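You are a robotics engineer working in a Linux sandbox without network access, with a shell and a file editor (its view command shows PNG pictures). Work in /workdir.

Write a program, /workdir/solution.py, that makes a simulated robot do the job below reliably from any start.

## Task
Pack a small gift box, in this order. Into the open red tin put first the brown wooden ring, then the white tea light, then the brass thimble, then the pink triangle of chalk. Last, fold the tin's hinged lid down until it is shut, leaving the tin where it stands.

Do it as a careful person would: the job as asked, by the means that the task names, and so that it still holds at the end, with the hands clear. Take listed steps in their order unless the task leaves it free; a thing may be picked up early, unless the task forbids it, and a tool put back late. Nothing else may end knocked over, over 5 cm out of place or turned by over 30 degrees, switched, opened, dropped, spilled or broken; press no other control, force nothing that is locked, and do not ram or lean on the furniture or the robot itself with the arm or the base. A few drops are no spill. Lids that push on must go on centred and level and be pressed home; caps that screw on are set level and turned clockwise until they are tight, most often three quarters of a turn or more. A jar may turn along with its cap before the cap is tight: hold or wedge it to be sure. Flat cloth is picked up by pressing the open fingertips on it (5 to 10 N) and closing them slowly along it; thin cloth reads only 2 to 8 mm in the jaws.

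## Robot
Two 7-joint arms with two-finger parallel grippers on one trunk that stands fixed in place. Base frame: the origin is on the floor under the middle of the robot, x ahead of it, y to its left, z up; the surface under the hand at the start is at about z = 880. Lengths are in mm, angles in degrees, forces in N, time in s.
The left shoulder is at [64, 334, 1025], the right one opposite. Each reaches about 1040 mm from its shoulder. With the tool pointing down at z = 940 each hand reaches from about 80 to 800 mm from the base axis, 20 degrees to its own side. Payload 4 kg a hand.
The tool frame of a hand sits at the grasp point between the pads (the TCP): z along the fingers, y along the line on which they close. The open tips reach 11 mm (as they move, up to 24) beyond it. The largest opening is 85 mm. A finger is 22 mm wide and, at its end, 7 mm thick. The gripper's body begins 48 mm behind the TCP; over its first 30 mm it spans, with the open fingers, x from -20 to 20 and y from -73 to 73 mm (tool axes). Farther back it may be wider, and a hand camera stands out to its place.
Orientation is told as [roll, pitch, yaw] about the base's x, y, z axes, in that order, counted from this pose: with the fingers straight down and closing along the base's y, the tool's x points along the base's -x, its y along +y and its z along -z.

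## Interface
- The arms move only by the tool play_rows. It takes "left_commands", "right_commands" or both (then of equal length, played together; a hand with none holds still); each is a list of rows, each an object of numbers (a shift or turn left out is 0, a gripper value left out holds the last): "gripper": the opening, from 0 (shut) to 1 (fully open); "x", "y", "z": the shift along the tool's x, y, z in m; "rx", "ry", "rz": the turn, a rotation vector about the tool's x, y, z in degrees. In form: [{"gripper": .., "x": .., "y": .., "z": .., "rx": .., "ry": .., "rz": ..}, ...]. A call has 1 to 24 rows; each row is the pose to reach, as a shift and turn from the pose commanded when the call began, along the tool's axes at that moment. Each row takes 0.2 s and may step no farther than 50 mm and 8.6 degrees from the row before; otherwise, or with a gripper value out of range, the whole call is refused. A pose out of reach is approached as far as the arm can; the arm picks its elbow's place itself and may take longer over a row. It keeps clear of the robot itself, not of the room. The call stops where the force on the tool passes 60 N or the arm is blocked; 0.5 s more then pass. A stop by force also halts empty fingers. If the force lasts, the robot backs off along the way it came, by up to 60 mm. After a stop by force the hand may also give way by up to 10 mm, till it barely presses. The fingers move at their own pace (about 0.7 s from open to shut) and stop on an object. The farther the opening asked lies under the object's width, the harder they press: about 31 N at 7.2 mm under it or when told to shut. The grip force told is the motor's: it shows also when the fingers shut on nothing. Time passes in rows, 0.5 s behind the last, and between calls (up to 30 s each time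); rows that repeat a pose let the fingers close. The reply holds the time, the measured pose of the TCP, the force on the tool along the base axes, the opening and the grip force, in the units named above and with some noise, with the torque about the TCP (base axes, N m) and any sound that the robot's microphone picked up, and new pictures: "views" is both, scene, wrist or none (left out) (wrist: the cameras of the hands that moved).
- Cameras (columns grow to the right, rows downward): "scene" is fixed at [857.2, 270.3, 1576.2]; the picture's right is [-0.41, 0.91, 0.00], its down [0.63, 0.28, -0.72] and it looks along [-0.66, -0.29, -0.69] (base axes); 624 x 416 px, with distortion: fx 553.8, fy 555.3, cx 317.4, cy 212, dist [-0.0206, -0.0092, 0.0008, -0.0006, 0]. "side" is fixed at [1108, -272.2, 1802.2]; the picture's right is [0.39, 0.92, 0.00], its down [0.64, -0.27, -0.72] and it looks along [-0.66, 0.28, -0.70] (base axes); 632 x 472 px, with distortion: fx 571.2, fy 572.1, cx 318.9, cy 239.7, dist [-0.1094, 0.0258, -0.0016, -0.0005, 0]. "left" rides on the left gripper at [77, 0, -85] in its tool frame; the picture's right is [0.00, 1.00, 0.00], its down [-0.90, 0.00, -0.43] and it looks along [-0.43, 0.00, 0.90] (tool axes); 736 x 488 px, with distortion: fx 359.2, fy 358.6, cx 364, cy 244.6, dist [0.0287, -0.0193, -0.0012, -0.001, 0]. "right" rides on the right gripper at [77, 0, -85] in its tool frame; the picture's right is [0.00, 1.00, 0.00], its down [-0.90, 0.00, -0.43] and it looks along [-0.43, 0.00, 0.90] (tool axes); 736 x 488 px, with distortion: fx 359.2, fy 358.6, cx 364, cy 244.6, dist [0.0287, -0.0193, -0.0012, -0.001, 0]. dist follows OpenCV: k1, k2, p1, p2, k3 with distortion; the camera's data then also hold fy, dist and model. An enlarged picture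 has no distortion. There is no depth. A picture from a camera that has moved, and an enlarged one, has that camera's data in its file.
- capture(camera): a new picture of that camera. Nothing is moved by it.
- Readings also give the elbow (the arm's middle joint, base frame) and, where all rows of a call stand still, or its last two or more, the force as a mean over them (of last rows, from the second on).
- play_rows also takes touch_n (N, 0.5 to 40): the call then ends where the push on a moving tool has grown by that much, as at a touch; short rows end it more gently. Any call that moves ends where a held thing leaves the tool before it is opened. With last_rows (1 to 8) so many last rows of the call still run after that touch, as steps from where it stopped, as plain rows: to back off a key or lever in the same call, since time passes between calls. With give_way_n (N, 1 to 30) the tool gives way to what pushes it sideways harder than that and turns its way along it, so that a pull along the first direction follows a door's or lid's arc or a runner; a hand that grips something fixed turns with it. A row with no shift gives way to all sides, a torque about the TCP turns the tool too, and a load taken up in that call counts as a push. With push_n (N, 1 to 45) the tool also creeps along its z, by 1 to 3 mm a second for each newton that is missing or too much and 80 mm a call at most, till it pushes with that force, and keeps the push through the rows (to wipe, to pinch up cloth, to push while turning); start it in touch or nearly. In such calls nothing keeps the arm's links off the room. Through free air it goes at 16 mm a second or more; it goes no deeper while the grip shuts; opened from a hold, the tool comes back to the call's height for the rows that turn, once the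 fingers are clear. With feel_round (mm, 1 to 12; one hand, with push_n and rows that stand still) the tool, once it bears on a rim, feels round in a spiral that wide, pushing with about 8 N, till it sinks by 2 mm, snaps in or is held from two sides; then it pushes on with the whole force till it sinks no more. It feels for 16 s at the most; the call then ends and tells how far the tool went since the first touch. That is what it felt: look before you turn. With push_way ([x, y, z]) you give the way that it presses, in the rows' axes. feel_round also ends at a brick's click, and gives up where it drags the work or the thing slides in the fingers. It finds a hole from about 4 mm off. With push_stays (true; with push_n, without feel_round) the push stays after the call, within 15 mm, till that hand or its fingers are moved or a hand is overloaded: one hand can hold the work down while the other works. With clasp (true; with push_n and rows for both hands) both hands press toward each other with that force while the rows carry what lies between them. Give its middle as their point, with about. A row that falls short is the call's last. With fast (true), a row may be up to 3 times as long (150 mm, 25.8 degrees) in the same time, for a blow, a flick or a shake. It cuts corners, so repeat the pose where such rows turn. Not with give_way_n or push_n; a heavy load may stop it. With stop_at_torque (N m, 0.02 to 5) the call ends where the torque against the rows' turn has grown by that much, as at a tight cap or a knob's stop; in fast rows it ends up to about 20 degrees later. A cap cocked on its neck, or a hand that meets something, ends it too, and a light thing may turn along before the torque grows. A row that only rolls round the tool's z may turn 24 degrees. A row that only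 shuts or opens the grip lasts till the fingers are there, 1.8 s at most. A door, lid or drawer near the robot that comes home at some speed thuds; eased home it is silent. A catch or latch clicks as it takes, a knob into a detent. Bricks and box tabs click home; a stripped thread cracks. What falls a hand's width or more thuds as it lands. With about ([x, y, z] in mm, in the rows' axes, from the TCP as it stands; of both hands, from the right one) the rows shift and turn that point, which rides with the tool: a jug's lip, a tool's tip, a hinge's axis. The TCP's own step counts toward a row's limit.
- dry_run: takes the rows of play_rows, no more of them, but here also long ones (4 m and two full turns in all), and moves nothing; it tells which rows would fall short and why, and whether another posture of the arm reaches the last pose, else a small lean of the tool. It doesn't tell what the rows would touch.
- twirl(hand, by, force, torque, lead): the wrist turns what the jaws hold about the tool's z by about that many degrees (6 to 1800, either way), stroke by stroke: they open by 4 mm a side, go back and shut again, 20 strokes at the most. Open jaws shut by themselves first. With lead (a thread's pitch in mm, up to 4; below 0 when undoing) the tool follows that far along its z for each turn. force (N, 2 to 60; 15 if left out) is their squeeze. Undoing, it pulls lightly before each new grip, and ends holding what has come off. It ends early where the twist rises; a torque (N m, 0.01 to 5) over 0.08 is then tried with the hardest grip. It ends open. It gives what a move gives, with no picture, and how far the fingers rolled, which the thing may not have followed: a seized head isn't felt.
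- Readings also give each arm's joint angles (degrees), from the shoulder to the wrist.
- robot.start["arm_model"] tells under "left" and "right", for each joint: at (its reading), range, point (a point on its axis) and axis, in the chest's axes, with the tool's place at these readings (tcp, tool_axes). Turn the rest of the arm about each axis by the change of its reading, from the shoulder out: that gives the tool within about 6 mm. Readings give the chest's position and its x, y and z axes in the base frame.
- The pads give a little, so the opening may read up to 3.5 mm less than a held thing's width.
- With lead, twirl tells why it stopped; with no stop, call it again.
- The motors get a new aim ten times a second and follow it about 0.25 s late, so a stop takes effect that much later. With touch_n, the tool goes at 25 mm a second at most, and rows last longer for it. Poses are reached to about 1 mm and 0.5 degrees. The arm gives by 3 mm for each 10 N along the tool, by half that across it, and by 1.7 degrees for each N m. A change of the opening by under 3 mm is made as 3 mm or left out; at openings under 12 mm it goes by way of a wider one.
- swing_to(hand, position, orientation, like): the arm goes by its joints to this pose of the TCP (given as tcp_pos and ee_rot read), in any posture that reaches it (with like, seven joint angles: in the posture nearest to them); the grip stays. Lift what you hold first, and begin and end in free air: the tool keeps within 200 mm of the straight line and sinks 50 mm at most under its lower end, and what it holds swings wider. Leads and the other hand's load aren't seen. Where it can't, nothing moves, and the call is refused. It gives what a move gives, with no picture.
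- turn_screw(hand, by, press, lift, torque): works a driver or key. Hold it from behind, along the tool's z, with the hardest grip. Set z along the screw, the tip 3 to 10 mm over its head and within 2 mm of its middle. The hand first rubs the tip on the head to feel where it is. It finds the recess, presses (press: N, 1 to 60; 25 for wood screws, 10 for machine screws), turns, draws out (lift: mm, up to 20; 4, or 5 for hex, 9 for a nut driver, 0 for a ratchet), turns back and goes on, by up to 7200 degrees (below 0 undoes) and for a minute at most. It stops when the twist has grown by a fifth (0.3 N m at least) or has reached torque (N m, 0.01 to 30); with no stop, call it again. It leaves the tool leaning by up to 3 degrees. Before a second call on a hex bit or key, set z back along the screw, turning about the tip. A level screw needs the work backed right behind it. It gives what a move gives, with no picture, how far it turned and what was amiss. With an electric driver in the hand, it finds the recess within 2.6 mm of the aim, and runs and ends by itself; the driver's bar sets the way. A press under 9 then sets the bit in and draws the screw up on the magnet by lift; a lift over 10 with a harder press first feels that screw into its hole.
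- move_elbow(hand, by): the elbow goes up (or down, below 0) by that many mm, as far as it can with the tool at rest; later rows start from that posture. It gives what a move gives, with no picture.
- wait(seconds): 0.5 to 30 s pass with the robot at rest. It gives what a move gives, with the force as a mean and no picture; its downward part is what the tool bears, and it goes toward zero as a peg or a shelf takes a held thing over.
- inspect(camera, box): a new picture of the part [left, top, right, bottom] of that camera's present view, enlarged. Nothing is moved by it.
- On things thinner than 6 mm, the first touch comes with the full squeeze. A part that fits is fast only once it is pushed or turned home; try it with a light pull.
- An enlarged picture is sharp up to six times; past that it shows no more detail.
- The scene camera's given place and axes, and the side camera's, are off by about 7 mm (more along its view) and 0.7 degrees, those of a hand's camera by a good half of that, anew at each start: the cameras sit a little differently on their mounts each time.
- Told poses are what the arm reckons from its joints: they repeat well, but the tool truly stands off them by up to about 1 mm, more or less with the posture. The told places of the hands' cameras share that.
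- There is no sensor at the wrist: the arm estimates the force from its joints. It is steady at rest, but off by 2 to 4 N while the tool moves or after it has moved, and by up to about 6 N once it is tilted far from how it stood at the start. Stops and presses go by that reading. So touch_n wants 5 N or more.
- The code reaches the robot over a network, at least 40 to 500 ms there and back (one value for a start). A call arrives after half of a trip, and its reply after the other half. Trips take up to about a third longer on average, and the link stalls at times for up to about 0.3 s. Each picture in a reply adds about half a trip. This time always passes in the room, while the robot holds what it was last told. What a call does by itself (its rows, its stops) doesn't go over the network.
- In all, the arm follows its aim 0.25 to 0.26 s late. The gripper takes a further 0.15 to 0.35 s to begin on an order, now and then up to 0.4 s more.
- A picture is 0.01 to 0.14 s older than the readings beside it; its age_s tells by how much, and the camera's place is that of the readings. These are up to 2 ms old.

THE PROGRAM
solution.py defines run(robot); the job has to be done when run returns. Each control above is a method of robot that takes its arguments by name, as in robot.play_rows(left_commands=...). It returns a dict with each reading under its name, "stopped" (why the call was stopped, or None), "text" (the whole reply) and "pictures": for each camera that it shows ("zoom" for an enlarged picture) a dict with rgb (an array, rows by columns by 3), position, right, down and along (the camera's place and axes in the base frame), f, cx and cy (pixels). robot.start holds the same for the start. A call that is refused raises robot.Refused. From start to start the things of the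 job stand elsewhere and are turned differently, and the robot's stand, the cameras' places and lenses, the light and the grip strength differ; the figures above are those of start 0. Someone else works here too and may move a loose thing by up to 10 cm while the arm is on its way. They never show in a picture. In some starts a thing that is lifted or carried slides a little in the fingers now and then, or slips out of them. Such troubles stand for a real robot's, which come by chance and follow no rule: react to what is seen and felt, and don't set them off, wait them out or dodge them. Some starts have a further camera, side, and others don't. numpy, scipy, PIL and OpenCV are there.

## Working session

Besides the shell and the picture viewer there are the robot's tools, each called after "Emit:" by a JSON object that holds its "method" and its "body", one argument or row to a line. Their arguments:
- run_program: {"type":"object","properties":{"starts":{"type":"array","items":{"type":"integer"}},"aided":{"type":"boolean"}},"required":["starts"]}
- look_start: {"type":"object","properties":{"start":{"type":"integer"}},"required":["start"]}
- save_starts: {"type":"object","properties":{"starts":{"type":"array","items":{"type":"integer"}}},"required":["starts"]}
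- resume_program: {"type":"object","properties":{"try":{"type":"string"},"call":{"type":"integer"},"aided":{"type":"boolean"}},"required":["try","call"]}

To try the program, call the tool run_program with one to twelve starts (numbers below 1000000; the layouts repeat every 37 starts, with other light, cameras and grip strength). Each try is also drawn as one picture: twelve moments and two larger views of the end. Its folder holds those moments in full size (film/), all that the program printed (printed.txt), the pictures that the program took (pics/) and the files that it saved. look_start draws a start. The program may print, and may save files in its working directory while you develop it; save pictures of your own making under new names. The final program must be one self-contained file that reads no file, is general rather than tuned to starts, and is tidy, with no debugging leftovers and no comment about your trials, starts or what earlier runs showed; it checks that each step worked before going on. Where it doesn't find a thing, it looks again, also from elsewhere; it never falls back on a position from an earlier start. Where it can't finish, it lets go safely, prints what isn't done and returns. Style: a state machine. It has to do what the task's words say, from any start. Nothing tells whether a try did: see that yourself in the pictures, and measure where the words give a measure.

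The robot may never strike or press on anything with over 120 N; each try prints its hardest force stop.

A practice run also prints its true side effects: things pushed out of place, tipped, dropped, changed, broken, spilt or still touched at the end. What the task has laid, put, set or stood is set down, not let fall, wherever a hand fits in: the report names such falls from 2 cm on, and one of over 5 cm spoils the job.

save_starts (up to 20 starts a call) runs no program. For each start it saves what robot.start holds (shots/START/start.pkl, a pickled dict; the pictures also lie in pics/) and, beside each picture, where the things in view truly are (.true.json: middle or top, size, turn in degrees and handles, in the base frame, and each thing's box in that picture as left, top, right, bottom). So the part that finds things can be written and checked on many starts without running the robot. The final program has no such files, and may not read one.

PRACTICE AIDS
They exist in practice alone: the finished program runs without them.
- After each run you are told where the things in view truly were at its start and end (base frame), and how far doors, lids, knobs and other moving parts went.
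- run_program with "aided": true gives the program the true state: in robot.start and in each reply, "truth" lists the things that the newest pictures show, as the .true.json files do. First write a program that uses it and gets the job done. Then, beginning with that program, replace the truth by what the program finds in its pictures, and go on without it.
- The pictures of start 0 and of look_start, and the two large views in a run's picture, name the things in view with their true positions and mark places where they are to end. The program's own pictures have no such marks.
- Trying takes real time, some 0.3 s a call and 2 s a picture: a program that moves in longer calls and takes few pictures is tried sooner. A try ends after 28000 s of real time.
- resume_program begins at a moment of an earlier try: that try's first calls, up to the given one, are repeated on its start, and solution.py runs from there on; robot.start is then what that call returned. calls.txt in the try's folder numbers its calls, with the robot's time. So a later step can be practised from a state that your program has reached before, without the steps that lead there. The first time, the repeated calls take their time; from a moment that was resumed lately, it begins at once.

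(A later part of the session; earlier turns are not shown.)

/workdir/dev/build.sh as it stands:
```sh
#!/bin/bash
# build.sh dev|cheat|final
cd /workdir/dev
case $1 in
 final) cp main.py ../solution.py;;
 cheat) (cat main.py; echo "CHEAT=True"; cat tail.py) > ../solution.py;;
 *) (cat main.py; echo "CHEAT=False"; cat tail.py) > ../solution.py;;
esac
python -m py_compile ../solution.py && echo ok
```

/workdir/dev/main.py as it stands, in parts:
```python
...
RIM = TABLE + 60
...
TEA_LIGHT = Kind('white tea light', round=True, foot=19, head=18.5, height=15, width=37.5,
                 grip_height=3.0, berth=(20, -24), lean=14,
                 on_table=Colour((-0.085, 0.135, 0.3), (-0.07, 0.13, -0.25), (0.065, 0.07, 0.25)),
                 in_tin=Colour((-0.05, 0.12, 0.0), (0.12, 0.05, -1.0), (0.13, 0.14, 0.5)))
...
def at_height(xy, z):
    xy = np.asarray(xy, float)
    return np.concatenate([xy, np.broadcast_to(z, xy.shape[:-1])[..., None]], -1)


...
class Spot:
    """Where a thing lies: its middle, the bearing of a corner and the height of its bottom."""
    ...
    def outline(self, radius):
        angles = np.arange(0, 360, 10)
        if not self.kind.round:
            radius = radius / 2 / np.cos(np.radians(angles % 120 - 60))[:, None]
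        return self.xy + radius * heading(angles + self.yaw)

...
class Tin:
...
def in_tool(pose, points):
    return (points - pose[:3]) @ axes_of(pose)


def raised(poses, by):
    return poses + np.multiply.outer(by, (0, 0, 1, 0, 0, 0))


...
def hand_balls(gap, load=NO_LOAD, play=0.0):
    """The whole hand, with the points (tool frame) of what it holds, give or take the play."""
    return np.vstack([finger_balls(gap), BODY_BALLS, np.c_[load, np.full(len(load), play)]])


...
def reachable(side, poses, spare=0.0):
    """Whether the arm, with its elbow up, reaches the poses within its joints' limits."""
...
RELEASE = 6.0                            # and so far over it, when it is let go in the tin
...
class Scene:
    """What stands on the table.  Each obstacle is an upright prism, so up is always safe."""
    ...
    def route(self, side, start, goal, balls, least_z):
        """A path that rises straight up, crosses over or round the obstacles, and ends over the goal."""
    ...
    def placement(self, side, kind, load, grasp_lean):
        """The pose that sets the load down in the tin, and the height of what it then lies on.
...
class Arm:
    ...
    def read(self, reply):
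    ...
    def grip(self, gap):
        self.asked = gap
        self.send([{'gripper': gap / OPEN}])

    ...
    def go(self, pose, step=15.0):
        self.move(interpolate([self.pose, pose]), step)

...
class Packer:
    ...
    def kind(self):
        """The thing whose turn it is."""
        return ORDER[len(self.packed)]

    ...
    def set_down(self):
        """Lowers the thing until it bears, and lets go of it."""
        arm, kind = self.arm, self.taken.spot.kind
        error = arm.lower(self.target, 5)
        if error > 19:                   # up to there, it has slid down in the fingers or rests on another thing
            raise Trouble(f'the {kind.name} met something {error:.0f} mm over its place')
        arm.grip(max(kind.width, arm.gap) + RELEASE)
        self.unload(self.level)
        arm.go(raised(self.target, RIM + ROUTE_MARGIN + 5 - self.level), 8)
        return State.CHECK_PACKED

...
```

View /workdir/runs/019_start9/film.png

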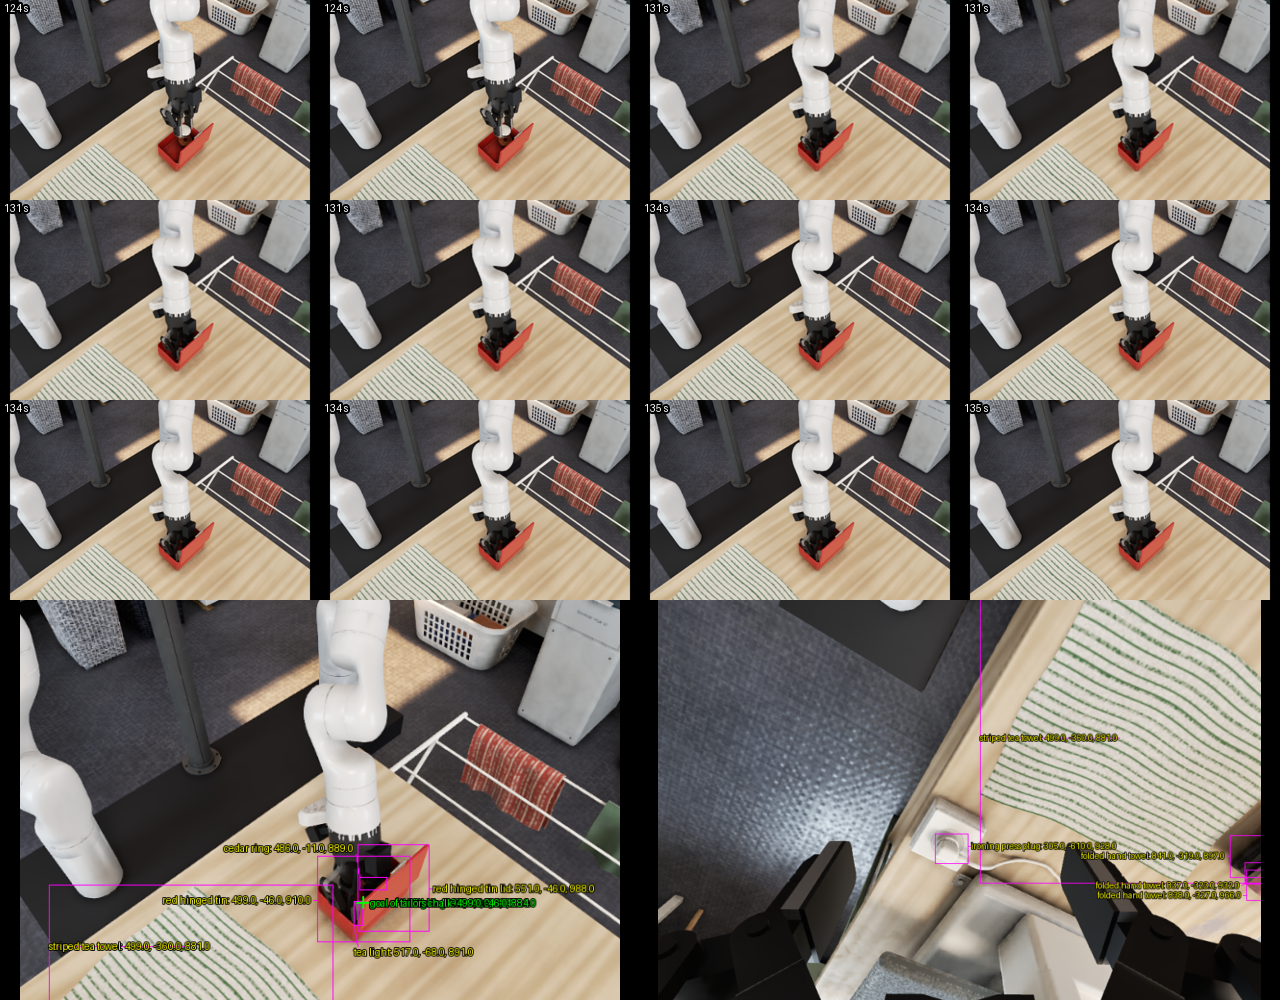

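```bash
cd /workdir/dev; python - <<'EOF'
s=open('main.py').read()
def rep(a,b,n=1):
    global s
    assert s.count(a)==n,(a,s.count(a))
    s=s.replace(a,b)
rep('''        arm.grip(max(kind.width, arm.gap) + RELEASE)
''','''        arm.go(raised(arm.pose, 1))      # a finger that bears on the floor would drag the tin as it opens
        arm.grip(max(kind.width, arm.gap) + RELEASE)
''')
open('main.py','w').write(s)
EOF
./build.sh dev; cat lg.py summ.py
```

```text
ok
import sys,re
# compact state trace of a run
import glob
for d in sorted(glob.glob('/workdir/runs/'+sys.argv[1])):
    L=open(d+'/log.txt').read().splitlines()
    st=[m.group(1) for l in L if (m:=re.match(r'\s*[\d.]+ ([A-Z_]+) \d',l))]
    ab={'PREPARE':'P','FIND_TIN':'FT','CALIBRATE':'CAL','CHOOSE':'|','SEARCH':'SEARCH','LOCATE':'L','APPROACH':'A','GRASP':'G','CARRY':'C','SET_DOWN':'S','CHECK_PACKED':'K','MAKE_ROOM':'M','FOLD_LID':'F','PRESS_LID':'PR','CHECK_LID':'KL','RETREAT':'end'}
    print(d[14:],L[-1].split()[0],' '.join(ab.get(x,x) for x in st))
import json,pickle,glob,sys
import numpy as np
def truth(s):
    T={}
    for f in glob.glob(f'/workdir/shots/{s}/pics/*.true.json'):
        for t in json.load(open(f))['things']:
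            k=t['name']+('_in' if 'top' in t else '')
            T[k]=t
    return T
if __name__=='__main__':
  for s in range(40):
    T=truth(s); d=pickle.load(open(f'/workdir/shots/{s}/start.pkl','rb'))
    print('==',s,list(d['pictures']),d['left_tcp_pos'],d['left_ee_rot'],d['right_tcp_pos'],d['right_ee_rot'],d['chest position'], d['pictures']['left']['rgb'].shape)
    for k in sorted(T):
        t=T[k]
        if 'lid' in k and 'pivot' in t: print('   ',k,t['centre'],t['handles'],t['axis'],t['pivot'],t['now'],t['shut_open'])
        elif k.endswith('_in'): pass
        else: print('   ',k,t.get('centre'),t.get('size'),t.get('yaw'),t.get('tilt'))
```

Emit:
{"method": "run_program", "body": {
  "starts": [25,38,42,44,47,48,50,51],
  "aided": true
}}

```text
start 25: the program ran to its end; ended at 231 s after 125 calls; force stops 0; side effects: none; picture: runs/020_start25/film.png
truly, at the start (base frame, mm): cedar ring middle [335.0, 17.0, 885.0], turned 56.0 degrees; red hinged tin top [550.0, -50.0, 884.0], turned -90.0 degrees; tea light middle [420.0, 43.0, 887.0], turned 132.0 degrees; thimble middle [363.0, 137.0, 890.0], turned 138.0 degrees; tailors chalk middle [684.0, 100.0, 883.0], turned -87.0 degrees; red hinged tin lid middle [601.0, -50.0, 988.0], turned to 92.0 degrees (shut 0.0, open 105.0); red hinged tin middle [550.0, -50.0, 910.0], turned -90.0 degrees; striped tea towel middle [549.0, -360.0, 881.0], its own corners [[769.0, -496.0, 881.0], [741.0, -196.0, 881.0], [339.0, -230.0, 881.0], [368.0, -530.0, 881.0]], 100% lying open
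truly, at the end (base frame, mm): cedar ring middle [536.0, -11.0, 889.0], turned -63.0 degrees; red hinged tin top [550.0, -49.0, 884.0], turned -90.0 degrees; tea light middle [568.0, -69.0, 891.0], turned 9.0 degrees; thimble middle [578.0, -21.0, 894.0], turned 15.0 degrees; tailors chalk middle [539.0, -88.0, 887.0], turned -128.0 degrees; red hinged tin lid middle [549.0, -49.0, 943.0], turned to -0.0 degrees (shut 0.0, open 105.0); ironing press plug middle [355.0, -610.0, 928.0], turned 90.0 degrees
truly, parts that move: red hinged tin lid turns from 0 (shut) to 105 (open) degrees: 92 at the start, -0 to 92 on the way, -0 at the end
SET_DOWN: the thing slipped out of the fingers
All four things are in the tin, and its lid is shut.

start 38: the program ran to its end; ended at 340 s after 179 calls; force stops 0; side effects: none; picture: runs/020_start38/film.png
truly, at the start (base frame, mm): cedar ring middle [237.0, -154.0, 885.0], turned -141.0 degrees; red hinged tin top [450.0, -50.0, 884.0], turned -90.0 degrees; tea light middle [552.0, -46.0, 887.0], turned 120.0 degrees; thimble middle [335.0, -153.0, 890.0], turned 105.0 degrees; tailors chalk middle [364.0, 39.0, 883.0], turned 157.0 degrees; red hinged tin lid middle [501.0, -50.0, 988.0], turned to 92.0 degrees (shut 0.0, open 105.0); red hinged tin middle [450.0, -50.0, 910.0], turned -90.0 degrees; striped tea towel middle [449.0, -360.0, 881.0], its own corners [[669.0, -496.0, 881.0], [641.0, -196.0, 881.0], [239.0, -230.0, 881.0], [268.0, -530.0, 881.0]], 100% lying open; folded hand towel middle [788.0, -327.0, 966.0], its own corners [[709.0, -438.0, 985.0], [685.0, -428.0, 978.0], [881.0, -431.0, 963.0], [863.0, -435.0, 971.0]], 19% lying open
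truly, at the end (base frame, mm): cedar ring middle [435.0, -11.0, 889.0], turned 38.0 degrees; red hinged tin top [450.0, -49.0, 884.0], turned -90.0 degrees; tea light middle [468.0, -69.0, 891.0], turned -99.0 degrees; thimble middle [476.0, -21.0, 894.0], turned -26.0 degrees; tailors chalk middle [439.0, -82.0, 887.0], turned -118.0 degrees; red hinged tin lid middle [449.0, -49.0, 943.0], turned to -0.0 degrees (shut 0.0, open 105.0); ironing press plug middle [255.0, -610.0, 928.0], turned 90.0 degrees; striped tea towel middle [449.0, -360.0, 881.0], its own corners [[669.0, -496.0, 881.0], [641.0, -196.0, 881.0], [239.0, -230.0, 881.0], [268.0, -530.0, 881.0]], 100% lying open; ironing press cord middle [497.0, -600.0, 895.0]
truly, parts that move: red hinged tin lid turns from 0 (shut) to 105 (open) degrees: 92 at the start, -0 to 92 on the way, -0 at the end
CARRY: the left arm fell short
CARRY: the left arm fell short
All four things are in the tin, and its lid is shut.

start 42: the program ran to its end; ended at 236 s after 128 calls; force stops 0; side effects: none; picture: runs/020_start42/film.png
truly, at the start (base frame, mm): cedar ring middle [277.0, -65.0, 885.0], turned -176.0 degrees; red hinged tin top [500.0, -100.0, 884.0], turned -90.0 degrees; tea light middle [458.0, 102.0, 887.0], turned 4.0 degrees; thimble middle [404.0, -101.0, 890.0], turned -28.0 degrees; tailors chalk middle [408.0, -180.0, 883.0], turned -102.0 degrees; red hinged tin lid middle [551.0, -100.0, 988.0], turned to 92.0 degrees (shut 0.0, open 105.0); striped tea towel middle [500.0, -410.0, 881.0], its own corners [[720.0, -546.0, 881.0], [691.0, -246.0, 881.0], [289.0, -280.0, 881.0], [318.0, -580.0, 881.0]], 100% lying open; red hinged tin middle [500.0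, -100.0, 910.0], turned -90.0 degrees; ironing press plug middle [305.0, -660.0, 928.0], turned 90.0 degrees
truly, at the end (base frame, mm): cedar ring middle [486.0, -63.0, 889.0], turned 22.0 degrees; tea light middle [517.0, -120.0, 891.0], turned -85.0 degrees; thimble middle [530.0, -71.0, 894.0], turned -84.0 degrees; tailors chalk middle [490.0, -135.0, 887.0], turned -118.0 degrees; red hinged tin lid middle [499.0, -100.0, 943.0], turned to -0.0 degrees (shut 0.0, open 105.0); ironing press plug middle [305.0, -660.0, 928.0], turned 90.0 degrees; striped tea towel middle [500.0, -410.0, 881.0], its own corners [[720.0, -546.0, 881.0], [691.0, -246.0, 881.0], [289.0, -280.0, 881.0], [318.0, -580.0, 881.0]], 100% lying open
truly, parts that move: red hinged tin lid turns from 0 (shut) to 105 (open) degrees: 92 at the start, -0 to 92 on the way, -0 at the end
All four things are in the tin, and its lid is shut.

start 44: the program ran to its end; ended at 289 s after 128 calls; force stops 0; side effects: none; picture: runs/020_start44/film.png
truly, at the start (base frame, mm): cedar ring middle [329.0, -26.0, 885.0], turned -35.0 degrees; red hinged tin top [550.0, -50.0, 884.0], turned -90.0 degrees; tea light middle [379.0, 144.0, 887.0], turned -129.0 degrees; thimble middle [342.0, 54.0, 890.0], turned -56.0 degrees; tailors chalk middle [500.0, 157.0, 883.0], turned 97.0 degrees; red hinged tin lid middle [601.0, -50.0, 988.0], turned to 92.0 degrees (shut 0.0, open 105.0); red hinged tin middle [550.0, -50.0, 910.0], turned -90.0 degrees; striped tea towel middle [549.0, -360.0, 881.0], its own corners [[769.0, -496.0, 881.0], [741.0, -196.0, 881.0], [339.0, -230.0, 881.0], [368.0, -530.0, 881.0]], 100% lying open
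truly, at the end (base frame, mm): cedar ring middle [538.0, -12.0, 889.0], turned 160.0 degrees; red hinged tin top [550.0, -50.0, 884.0], turned -90.0 degrees; tea light middle [569.0, -70.0, 891.0], turned 109.0 degrees; thimble middle [579.0, -22.0, 894.0], turned -174.0 degrees; tailors chalk middle [535.0, -77.0, 887.0], turned 0.0 degrees; red hinged tin lid middle [549.0, -50.0, 943.0], turned to -0.0 degrees (shut 0.0, open 105.0); ironing press plug middle [355.0, -610.0, 928.0], turned 90.0 degrees
truly, parts that move: red hinged tin lid turns from 0 (shut) to 105 (open) degrees: 92 at the start, -0 to 92 on the way, -0 at the end
All four things are in the tin, and its lid is shut.

start 47: the program ran to its end; ended at 269 s after 138 calls; force stops 0; side effects: none; picture: runs/020_start47/film.png
truly, at the start (base frame, mm): cedar ring middle [415.0, 66.0, 885.0], turned 152.0 degrees; red hinged tin top [550.0, -50.0, 884.0], turned -90.0 degrees; tea light middle [531.0, 56.0, 887.0], turned 51.0 degrees; thimble middle [449.0, -25.0, 890.0], turned -83.0 degrees; tailors chalk middle [442.0, 164.0, 883.0], turned 119.0 degrees; red hinged tin lid middle [601.0, -50.0, 988.0], turned to 92.0 degrees (shut 0.0, open 105.0); red hinged tin middle [550.0, -50.0, 910.0], turned -90.0 degrees
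truly, at the end (base frame, mm): cedar ring middle [537.0, -11.0, 889.0], turned 20.0 degrees; red hinged tin top [550.0, -49.0, 884.0], turned -90.0 degrees; tea light middle [567.0, -70.0, 891.0], turned 166.0 degrees; thimble middle [578.0, -21.0, 894.0], turned -101.0 degrees; tailors chalk middle [537.0, -77.0, 887.0], turned 1.0 degrees; red hinged tin lid middle [549.0, -49.0, 943.0], turned to -0.0 degrees (shut 0.0, open 105.0); ironing press plug middle [355.0, -610.0, 928.0], turned 90.0 degrees
truly, parts that move: red hinged tin lid turns from 0 (shut) to 105 (open) degrees: 92 at the start, -0 to 92 on the way, -0 at the end
All four things are in the tin, and its lid is shut.

start 48: the program ran to its end; ended at 266 s after 141 calls; force stops 0; side effects: none; picture: runs/020_start48/film.png
truly, at the start (base frame, mm): cedar ring middle [374.0, -36.0, 885.0], turned 143.0 degrees; red hinged tin top [500.0, -50.0, 884.0], turned -90.0 degrees; tea light middle [307.0, 118.0, 887.0], turned 78.0 degrees; thimble middle [293.0, 73.0, 890.0], turned -86.0 degrees; tailors chalk middle [513.0, 154.0, 883.0], turned -150.0 degrees; red hinged tin lid middle [551.0, -50.0, 988.0], turned to 92.0 degrees (shut 0.0, open 105.0); red hinged tin middle [500.0, -50.0, 910.0], turned -90.0 degrees; striped tea towel middle [499.0, -360.0, 881.0], its own corners [[719.0, -496.0, 881.0], [691.0, -196.0, 881.0], [289.0, -230.0, 881.0], [318.0, -530.0, 881.0]], 100% lying open
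truly, at the end (base frame, mm): cedar ring middle [485.0, -14.0, 889.0], turned -37.0 degrees; red hinged tin top [500.0, -50.0, 884.0], turned -90.0 degrees; tea light middle [516.0, -70.0, 891.0], turned -45.0 degrees; thimble middle [528.0, -21.0, 894.0], turned 154.0 degrees; tailors chalk middle [485.0, -79.0, 887.0], turned 0.0 degrees; red hinged tin lid middle [499.0, -50.0, 943.0], turned to -0.0 degrees (shut 0.0, open 105.0); ironing press plug middle [305.0, -610.0, 928.0], turned 90.0 degrees; striped tea towel middle [499.0, -360.0, 881.0], its own corners [[719.0, -496.0, 881.0], [691.0, -196.0, 881.0], [289.0, -230.0, 881.0], [318.0, -530.0, 881.0]], 100% lying open
truly, parts that move: red hinged tin lid turns from 0 (shut) to 105 (open) degrees: 92 at the start, -0 to 92 on the way, -0 at the end
GRASP: the pink chalk is no longer between the fingers
All four things are in the tin, and its lid is shut.

start 50: the program ran to its end; ended at 246 s after 136 calls; force stops 0; side effects: none; picture: runs/020_start50/film.png
truly, at the start (base frame, mm): cedar ring middle [308.0, -5.0, 885.0], turned -152.0 degrees; red hinged tin top [500.0, -50.0, 884.0], turned -90.0 degrees; tea light middle [271.0, 125.0, 887.0], turned 92.0 degrees; thimble middle [384.0, -142.0, 890.0], turned 23.0 degrees; tailors chalk middle [608.0, 173.0, 883.0], turned -141.0 degrees; red hinged tin lid middle [551.0, -50.0, 988.0], turned to 92.0 degrees (shut 0.0, open 105.0); red hinged tin middle [500.0, -50.0, 910.0], turned -90.0 degrees; striped tea towel middle [499.0, -360.0, 881.0], its own corners [[719.0, -496.0, 881.0], [691.0, -196.0, 881.0], [289.0, -230.0, 881.0], [318.0, -530.0, 881.0]], 100% lying open
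truly, at the end (base frame, mm): cedar ring middle [482.0, -11.0, 889.0], turned 52.0 degrees; red hinged tin top [500.0, -49.0, 884.0], turned -90.0 degrees; tea light middle [518.0, -69.0, 891.0], turned -28.0 degrees; thimble middle [529.0, -20.0, 894.0], turned -80.0 degrees; tailors chalk middle [480.0, -86.0, 887.0], turned 119.0 degrees; red hinged tin lid middle [499.0, -49.0, 943.0], turned to -0.0 degrees (shut 0.0, open 105.0); ironing press plug middle [305.0, -610.0, 928.0], turned 90.0 degrees; striped tea towel middle [499.0, -360.0, 881.0], its own corners [[719.0, -496.0, 881.0], [691.0, -196.0, 881.0], [289.0, -230.0, 881.0], [318.0, -530.0, 881.0]], 100% lying open
truly, parts that move: red hinged tin lid turns from 0 (shut) to 105 (open) degrees: 92 at the start, -0 to 92 on the way, -0 at the end
All four things are in the tin, and its lid is shut.

start 51: the program ran to its end; ended at 266 s after 132 calls; force stops 0; side effects: none; picture: runs/020_start51/film.png
truly, at the start (base frame, mm): cedar ring middle [284.0, 133.0, 885.0], turned -128.0 degrees; red hinged tin top [450.0, 0.0, 884.0], turned -90.0 degrees; tea light middle [469.0, 196.0, 887.0], turned -167.0 degrees; thimble middle [373.0, 175.0, 890.0], turned -70.0 degrees; tailors chalk middle [538.0, 71.0, 883.0], turned 175.0 degrees; red hinged tin lid middle [501.0, 0.0, 988.0], turned to 92.0 degrees (shut 0.0, open 105.0); red hinged tin middle [450.0, 0.0, 910.0], turned -90.0 degrees; striped tea towel middle [450.0, -310.0, 881.0], its own corners [[670.0, -446.0, 881.0], [641.0, -146.0, 881.0], [239.0, -180.0, 881.0], [268.0, -480.0, 881.0]], 100% lying open
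truly, at the end (base frame, mm): cedar ring middle [437.0, 35.0, 889.0], turned 101.0 degrees; red hinged tin top [450.0, 0.0, 884.0], turned -90.0 degrees; tea light middle [467.0, -19.0, 891.0], turned -164.0 degrees; thimble middle [478.0, 24.0, 894.0], turned -159.0 degrees; tailors chalk middle [436.0, -25.0, 887.0], turned -1.0 degrees; red hinged tin lid middle [449.0, 0.0, 943.0], turned to -0.0 degrees (shut 0.0, open 105.0); ironing press plug middle [255.0, -560.0, 928.0], turned 90.0 degrees; striped tea towel middle [450.0, -310.0, 881.0], its own corners [[670.0, -446.0, 881.0], [641.0, -146.0, 881.0], [239.0, -180.0, 881.0], [268.0, -480.0, 881.0]], 100% lying open; ironing press cord middle [497.0, -550.0, 895.0]
truly, parts that move: red hinged tin lid turns from 0 (shut) to 105 (open) degrees: 92 at the start, -0 to 92 on the way, -0 at the end
All four things are in the tin, and its lid is shut.
```

```bash
cd /workdir/dev; python lg.py '020_*'; sed -n '/CHOOSE 1/,/CHOOSE 2/p' ../runs/020_start38/log.txt | grep -v " see \| fit \| pic " | cut -c1-190 | head -90
```

```text
020_start25 231.1 P FT CAL | L A G C S K M | L A G C S K | L A G C S K | L A G C S RECOVER | K | F PR KL end
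020_start38 340.4 P FT CAL | L A G C S K M | L A G C RECOVER PUT_BACK | L A G C RECOVER PUT_BACK | L A L A G C S K | L A G C S K | L A G C S K | F PR KL end
020_start42 236.4 P FT CAL | L A G C S K M | L A G C S K | L A G C S K | L A G C S K | F PR KL end
020_start44 289.0 P FT CAL | SEARCH | L A G C S K M | L A G C S K | L A G C S K | L A G C S K | F PR KL end
020_start47 269.0 P FT CAL | L A G C S K M | L A G C S K | L A L A G C S K | L A G C S K | F PR KL end
020_start48 266.0 P FT CAL | L A G C S K M | L A G C S K | L A G C S K | L A G RECOVER | L A G C S K | F PR KL end
020_start50 245.9 P FT CAL | L A G C S K M | L A G C S K | L A L A G C S K | L A G C S K | F PR KL end
020_start51 266.2 P FT CAL | L A G C S K M | L A L A G C S K | L A G C S K | L A G C S K | F PR KL end
  77.8 CHOOSE 1 tin [451.3 -47.8  -0.   91.3]
  77.8 LOCATE 1 tin [451.3 -47.8  -0.   91.3]
  80.7    l 10  [523.9, 17.0, 1065.7] [-15.4, 9.6, 87.3] F [-0.1, 1.0, 1.5] gap 0.0 27.2 j [ 27  22 -10  78   5  62  54]  
  82.5    l 4  [553.4, -24.5, 1075.8] [0.2, -0.1, 90.0] F [-0.6, 1.0, 1.7] gap 0.0 27.5 j [ 33  46  -8  32   6 103  52]  
  82.5 APPROACH 1 tin [451.3 -47.8  -0.   91.3]
  84.5    l 1  [553.2, -24.6, 1075.4] [0.2, -0.1, 90.0] F [-0.6, 1.0, 1.7] gap 53.6 0.1 j [ 33  46  -8  32   6 102  52]  
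  89.7    l 22  [556.9, -41.0, 974.8] [0.3, -6.7, -171.7] F [-0.5, 0.6, 0.9] gap 53.6 0.0 j [ 37  52   8  39 -11  94 -40]  
  91.1    l 4  [557.9, -43.3, 947.4] [-0.1, -14.0, -160.1] F [0.6, 1.5, 2.5] gap 53.6 0.1 j [ 33  57   7  34 -16  98 -50]  
  91.1 GRASP 1 tin [451.3 -47.8  -0.   91.3]
  92.2    l 1  [556.9, -44.9, 947.2] [-0.1, -13.9, -159.7] F [-0.3, 1.5, 2.0] gap 53.6 0.1 j [ 34  57   7  35 -16  98 -50]  
  94.4    l 8 {'touch_n': 6.0} [557.0, -45.1, 914.2] [-0.1, -14.0, -160.2] F [-0.4, 1.5, 2.4] gap 53.6 0.0 j [ 34  57   7  40 -16  93 -49]  
  97.4    l 9 {'touch_n': 6.0} [556.6, -45.4, 902.7] [0.3, -13.8, -160.0] F [-0.3, -0.5, 2.0] gap 53.6 0.2 j [ 34  57   7  42 -16  90 -48] stopped in row 9 (left hand): TOUCH; the commanded 
  98.4    l 2  [556.5, -44.2, 907.9] [0.1, -14.2, -159.9] F [-0.5, 0.5, -0.7] gap 53.6 0.1 j [ 33  57   7  41 -16  92 -48]  
 100.0    l 1  [556.4, -44.3, 907.8] [0.1, -14.2, -159.9] F [-0.4, 0.2, -0.1] gap 37.2 10.5 j [ 33  57   7  41 -16  92 -48]  
 101.4    l 4  [556.1, -44.1, 938.5] [0.1, -14.2, -159.9] F [1.1, 0.0, 0.8] gap 37.2 10.7 j [ 33  57   7  37 -16  96 -50]  
 101.4 CARRY 1 tin [451.3 -47.8  -0.   91.3]
 103.9    l 22  [554.8, -44.5, 1035.7] [0.0, -13.9, -160.1] F [0.7, 2.0, 1.8] gap 37.2 10.8 j [ 31  62 -15   8   2 119 -58]  
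 103.9 RECOVER 1 tin [451.3 -47.8  -0.   91.3]
 103.9 PUT_BACK 1 tin [451.3 -47.8  -0.   91.3]
 108.9    l 21  [557.1, -44.8, 949.7] [0.3, -14.0, -159.9] F [-0.3, 0.4, 2.2] gap 37.2 10.4 j [ 28  57 -14  34   0  97 -56]  
 110.8    l 7 {'touch_n': 6.0} [556.9, -44.4, 919.3] [0.2, -13.9, -159.9] F [0.4, 0.3, 1.8] gap 37.2 11.2 j [ 27  58 -14  39   0  92 -56]  
 113.6    l 9 {'touch_n': 6.0} [556.6, -45.1, 907.6] [-0.2, -14.1, -160.4] F [-0.6, 1.4, 2.3] gap 37.2 10.5 j [ 27  59 -14  40   1  91 -55] stopped in row 9 (left hand): TOUCH; the commanded
 114.8    l 1  [556.6, -45.1, 907.6] [-0.2, -14.1, -160.4] F [-0.5, 1.3, 2.1] gap 53.2 0.1 j [ 27  59 -14  40   1  91 -55]  
 116.5    l 6  [556.1, -44.8, 947.7] [-0.2, -14.0, -160.4] F [-0.7, 0.8, -0.1] gap 53.2 0.1 j [ 28  58 -14  34   0  97 -56]  
 116.5 CHOOSE 1 tin [451.3 -47.8  -0.   91.3]
 116.5 LOCATE 1 tin [451.3 -47.8  -0.   91.3]
 119.6    l 12  [529.4, -47.9, 1075.0] [0.1, -0.1, -179.9] F [0.0, -2.0, 0.7] gap 53.2 0.0 j [ 35  45 -13  35   9 101 -42]  
 123.1    l 13  [553.2, -22.9, 1075.7] [-0.2, -0.1, 90.0] F [0.8, 1.6, 3.1] gap 53.2 0.0 j [ 29  47 -26  33  19 103  48]  
 123.1 APPROACH 1 tin [451.3 -47.8  -0.   91.3]
 128.5    l 22  [557.1, -42.4, 974.8] [0.2, -6.9, -171.7] F [-1.0, 0.5, 2.0] gap 53.2 0.0 j [ 32  53  -9  38   2  95 -46]  
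 129.9    l 4  [557.4, -44.3, 946.7] [-0.2, -14.0, -160.0] F [-0.6, 0.8, 1.9] gap 53.2 0.0 j [ 29  57  -9  34  -3  97 -55]  
 129.9 GRASP 1 tin [451.3 -47.8  -0.   91.3]
 130.9    l 1  [555.8, -45.7, 946.4] [-0.1, -14.0, -160.1] F [-0.1, 1.1, 1.3] gap 53.2 0.1 j [ 29  57  -9  34  -3  97 -55]  
 133.2    l 8 {'touch_n': 6.0} [557.2, -45.7, 914.1] [-0.1, -14.0, -159.5] F [0.3, 2.2, 1.4] gap 53.2 0.1 j [ 29  58  -9  39  -4  92 -55]  
 135.8    l 9 {'touch_n': 6.0} [557.0, -45.5, 902.5] [-0.1, -14.0, -160.1] F [0.8, 2.9, 3.8] gap 53.2 0.1 j [ 29  58  -9  40  -3  90 -54] stopped in row 9 (left hand): TOUCH; the commanded p
 136.7    l 2  [556.2, -45.5, 908.5] [0.3, -14.2, -160.1] F [0.8, 3.3, 1.0] gap 53.2 0.1 j [ 28  58 -10  40  -4  90 -54]  
 138.0    l 1  [556.3, -46.1, 907.3] [0.3, -14.2, -160.2] F [0.4, 3.3, 1.1] gap 37.2 11.6 j [ 29  58 -10  40  -4  90 -54]  
 139.4    l 4  [556.9, -45.8, 938.4] [-0.2, -14.0, -160.0] F [-0.2, 0.7, -0.4] gap 37.2 11.7 j [ 29  58  -9  35  -4  96 -55]  
 139.4 CARRY 1 tin [451.3 -47.8  -0.   91.3]
 141.4    l 22  [554.5, -45.0, 1035.7] [0.0, -13.8, -160.0] F [0.9, 0.1, 0.4] gap 37.2 10.9 j [ 31  62  -8   8  -4 118 -58]  
 141.4 RECOVER 1 tin [451.3 -47.8  -0.   91.3]
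 141.4 PUT_BACK 1 tin [451.3 -47.8  -0.   91.3]
 146.4    l 21  [557.5, -45.3, 951.5] [0.1, -13.7, -159.7] F [-0.2, 0.9, 3.2] gap 37.2 11.7 j [ 28  57 -15  34   1  97 -57]  
 147.1    l 1  [557.3, -46.1, 951.1] [-0.2, -14.1, -160.2] F [0.6, 1.6, 2.5] gap 37.2 11.6 j [ 28  58 -15  32   1  98 -56]  
 149.3    l 8 {'touch_n': 6.0} [556.6, -45.4, 919.5] [0.3, -14.0, -159.9] F [0.3, 0.7, 2.2] gap 37.2 11.5 j [ 27  58 -15  39   1  92 -56]  
 151.9    l 9 {'touch_n': 6.0} [556.4, -46.2, 907.2] [0.2, -14.0, -160.0] F [-0.1, 1.4, 3.3] gap 37.2 11.3 j [ 27  58 -14  40   1  90 -56] stopped in row 9 (left hand): TOUCH; the commanded 
 153.1    l 1  [556.5, -46.2, 907.2] [0.2, -14.0, -160.0] F [0.0, 1.2, 3.0] gap 53.6 0.1 j [ 27  58 -14  40   1  90 -56]  
 154.8    l 6  [556.2, -46.0, 946.8] [0.2, -14.0, -160.0] F [1.2, 0.8, 0.1] gap 53.6 0.0 j [ 28  57 -14  35   0  96 -56]  
 154.8 CHOOSE 1 tin [451.3 -47.8  -0.   91.3]
 154.8 LOCATE 1 tin [451.3 -47.8  -0.   91.3]
 158.0    l 12  [529.4, -48.9, 1075.2] [-0.2, -0.1, -180.0] F [-0.2, -0.1, 0.5] gap 53.6 0.1 j [ 35  45 -13  34   9 102 -42]  
 161.5    l 13  [553.6, -25.7, 1075.3] [0.1, -0.1, 89.7] F [-0.1, 0.9, 0.8] gap 53.2 0.0 j [ 29  48 -26  31  19 104  48]  
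 161.5 APPROACH 1 tin [451.3 -47.8  -0.   91.3]
 166.7    l 22  [558.5, -43.0, 975.2] [0.0, -6.5, -171.9] F [-0.1, 1.1, 1.4] gap 53.6 0.1 j [ 32  53  -9  37   2  95 -46]  
 168.1    l 4  [558.8, -44.6, 946.4] [0.1, -14.3, -159.9] F [-2.1, 1.6, 3.4] gap 53.2 0.1 j [ 29  58 -10  34  -4  97 -55]  
 168.1 LOCATE 1 tin [451.3 -47.8  -0.   91.3]
 171.3    l 11  [590.9, -38.8, 1062.9] [0.2, 10.4, -165.2] F [1.8, -0.4, 2.7] gap 53.2 0.0 j [ 39  46   1  36   8  92 -52]  
 173.5    l 3  [552.5, -3.7, 1066.7] [15.3, 9.6, -162.1] F [-0.3, 1.1, 1.5] gap 53.2 0.0 j [ 30  27  -4  71   0  65 -50]  
 173.5 APPROACH 1 tin [451.3 -47.8  -0.   91.3]
 177.5    l 11  [607.2, -13.6, 947.7] [-0.3, -14.0, -140.0] F [1.6, 0.3, 1.2] gap 53.2 0.1 j [ 26  59  -2  30 -11  97 -67]  
 177.5 GRASP 1 tin [451.3 -47.8  -0.   91.3]
 178.7    l 1  [607.3, -16.8, 947.9] [-0.2, -14.0, -140.0] F [0.7, 1.3, 2.2] gap 53.2 0.1 j [ 26  59  -2  29 -11  97 -68]  
 180.9    l 8 {'touch_n': 6.0} [606.8, -16.2, 913.8] [0.4, -14.1, -140.2] F [0.2, 1.4, 3.6] gap 53.2 0.1 j [ 26  59  -2  37 -11  90 -66]  
 183.2    l 9 {'touch_n': 6.0} [608.1, -16.4, 902.4] [0.1, -13.6, -140.1] F [0.9, 2.4, 8.1] gap 53.6 1.3 j [ 26  59  -2  37 -11  89 -66]  
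 184.2    l 2  [606.4, -15.7, 903.0] [0.0, -14.3, -140.1] F [1.7, 1.7, 1.4] gap 53.2 0.0 j [ 26  59  -2  37 -11  89 -66]  
 185.8    l 1  [606.8, -15.5, 905.1] [0.0, -14.3, -139.6] F [0.9, 2.9, 3.6] gap 37.2 11.2 j [ 25  59  -2  37 -12  89 -66]  
 187.3    l 5  [607.5, -16.2, 935.9] [-0.1, -14.3, -140.1] F [0.7, 0.9, -0.3] gap 37.2 10.5 j [ 26  59  -2  32 -12  95 -67]  
 187.3 CARRY 1 tin [451.3 -47.8  -0.   91.3]
 192.4    l 22  [546.7, -36.0, 1061.1] [-7.4, 12.5, 127.0] F [1.2, -1.3, -1.4] gap 37.2 11.3 j [ 33  32 -12  62  12  73   8]  
 197.4    l 22  [479.3, -58.5, 1097.9] [-11.1, -10.4, 29.6] F [0.9, -0.3, 0.9] gap 37.2 10.8 j [ 29  30 -33  64  25  79  92]  
 200.0    l 10  [461.8, -63.9, 1069.1] [-12.9, -19.5, 4.2] F [0.2, 2.1, 2.0] gap 37.2 10.6 j [ 22  24 -39  82  29  60 111]  
 200.0 SET_DOWN 1 tin [451.3 -47.8  -0.   91.3]
 205.1    l 22 {'touch_n': 6.0} [462.0, -63.7, 971.5] [-12.9, -19.5, 4.3] F [0.6, -1.1, 2.0] gap 37.2 10.7 j [ 25  28 -35  94  36  45 103]  
 207.7    l 10 {'touch_n': 6.0} [461.3, -63.2, 926.3] [-12.4, -19.6, 4.1] F [0.8, 0.7, 1.5] gap 37.2 10.7 j [ 28  31 -31  98  41  39  97]  
 210.3    l 9 {'touch_n': 6.0} [461.8, -64.7, 913.7] [-12.9, -19.5, 4.3] F [0.8, 1.0, 1.8] gap 37.2 11.1 j [ 28  32 -30 100  42  37  96] stopped in row 9 (left hand): TOUCH; the commanded po
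 211.1    l 1  [461.7, -64.5, 914.5] [-13.0, -19.5, 4.3] F [1.2, 0.9, 1.0] gap 37.2 11.2 j [ 28  32 -30 100  42  37  96]  
 212.2    l 1  [461.6, -64.5, 914.6] [-13.0, -19.5, 4.3] F [1.2, 0.9, 1.1] gap 43.2 0.1 j [ 28  32 -30 100  42  37  96]  
 214.8    l 10  [461.3, -63.7, 987.6] [-12.5, -19.7, 4.7] F [1.4, -1.4, 0.0] gap 43.2 0.1 j [ 25  27 -36  92  35  48 103]  
 214.8 CHECK_PACKED 1 tin [451.3 -47.8  -0.   91.3]
 219.1    l 18  [429.8, 11.5, 1012.8] [0.2, 10.2, 104.8] F [0.9, 0.5, 0.8] gap 43.2 0.1 j [ 22  22 -21  88   2  63  34]  
 219.1 CHOOSE 2 tin [450.8 -47.7   0.3  92.1]
```

```bash
cd /workdir/dev; cat tlay.py; cat > /tmp/r.py <<'EOF'
import sys; sys.path.insert(0,'/workdir/dev')
from main import *
import main
np.set_printoptions(precision=0,suppress=True,linewidth=200)
tin=Tin(451.3,-47.8,0,91.3); sc=Scene(tin); kind=TEA_LIGHT
sp=Spot(kind,np.array([552.,-46.]))
gp=np.array([556.4,-44.3,907.8,14,0,200.])
load=in_tool(gp,at_height(np.vstack([sp.outline(kind.foot),sp.outline(kind.foot/2)[::3]]),sp.base))
t,l=sc.placement('left',kind,load,14); goal=raised(t,RIM+12-l); print(goal)
p=sc.route('left',raised(gp,30),goal,hand_balls(37.2,load,6),0)
for q,r in zip(p[::8],reachable('left',p)[::8]): print(q,r)
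EOF
python /tmp/r.py
```

```text
import sys,time; sys.path.insert(0,'/workdir/dev')
from main import *
from summ import truth
np.set_printoptions(precision=0,suppress=True,linewidth=200)
N={RING:'cedar ring',TEA_LIGHT:'tea light',THIMBLE:'thimble',CHALK:'tailors chalk'}
for s in range(37):
    T=truth(s); c=T['red hinged tin']['centre']; sc=Scene(Tin(c[0],c[1],0,92))
    for k in ORDER:
        if N[k] in T: sc.spots[k]=Spot(k,np.array(T[N[k]]['centre'][:2]),T[N[k]]['yaw'])
    out=f'{s} {c[:2]}'
    for k in ORDER:
        if k not in sc.spots: out+=' | unseen'; continue
        sp=sc.spots[k]; out+=' |'
        for side in SIDES:
            g=sc.grasp(side,np.array([0,0,0,0,0,0.]),sp)
            out+=f' {side[0]}:'+('--' if g is None else f'{g.cost:.0f}({g.pose[3]:.0f},{g.pose[5]:.0f})')
        del sc.spots[k]
    out+=' | lid '+str([None if sc.fold(h) is None else sc.fold(h)[0,3:5].tolist() for h in SIDES])
    print(out)
[462. -65. 983.  20. -12.   0.]
[556. -44. 938.  14.   0. 200.] True
[556. -44. 969.  14.   0. 200.] True
[ 556.  -44. 1001.   14.    0.  200.] True
[ 556.  -44. 1032.   14.    0.  200.] False
[ 556.  -44. 1063.   14.    0.  200.] False
[ 537.  -45. 1095.   14.    0.  200.] False
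[ 505.  -45. 1097.   14.    0.  200.] False
[ 474.  -46. 1092.   14.    0.  200.] True
[ 443.  -46. 1046.   14.    0.  200.] True
[ 411.  -46. 1008.   14.    0.  200.] True
[ 380.  -47. 1006.   14.    0.  200.] True
[349. -47. 965.  14.   0. 200.] True
[322. -48. 938.  14.  -0. 199.] True
[331. -49. 938.  14.  -1. 187.] True
[339. -50. 938.  15.  -2. 175.] True
[348. -51. 938.  15.  -2. 163.] True
[356. -52. 938.  15.  -3. 151.] True
[364. -53. 940.  16.  -4. 139.] True
[373. -54. 974.  16.  -4. 127.] True
[381. -55. 983.  17.  -5. 115.] True
[390. -56. 985.  17.  -6. 103.] True
[398. -57. 986.  17.  -7.  91.] True
[406. -58. 987.  18.  -7.  79.] True
[415. -59. 988.  18.  -8.  67.] True
[423. -60. 988.  18.  -9.  55.] True
[432. -61. 984.  19.  -9.  43.] True
[440. -63. 962.  19. -10.  31.] True
[449. -64. 968.  19. -11.  19.] True
[457. -65. 974.  20. -12.   7.] True
```

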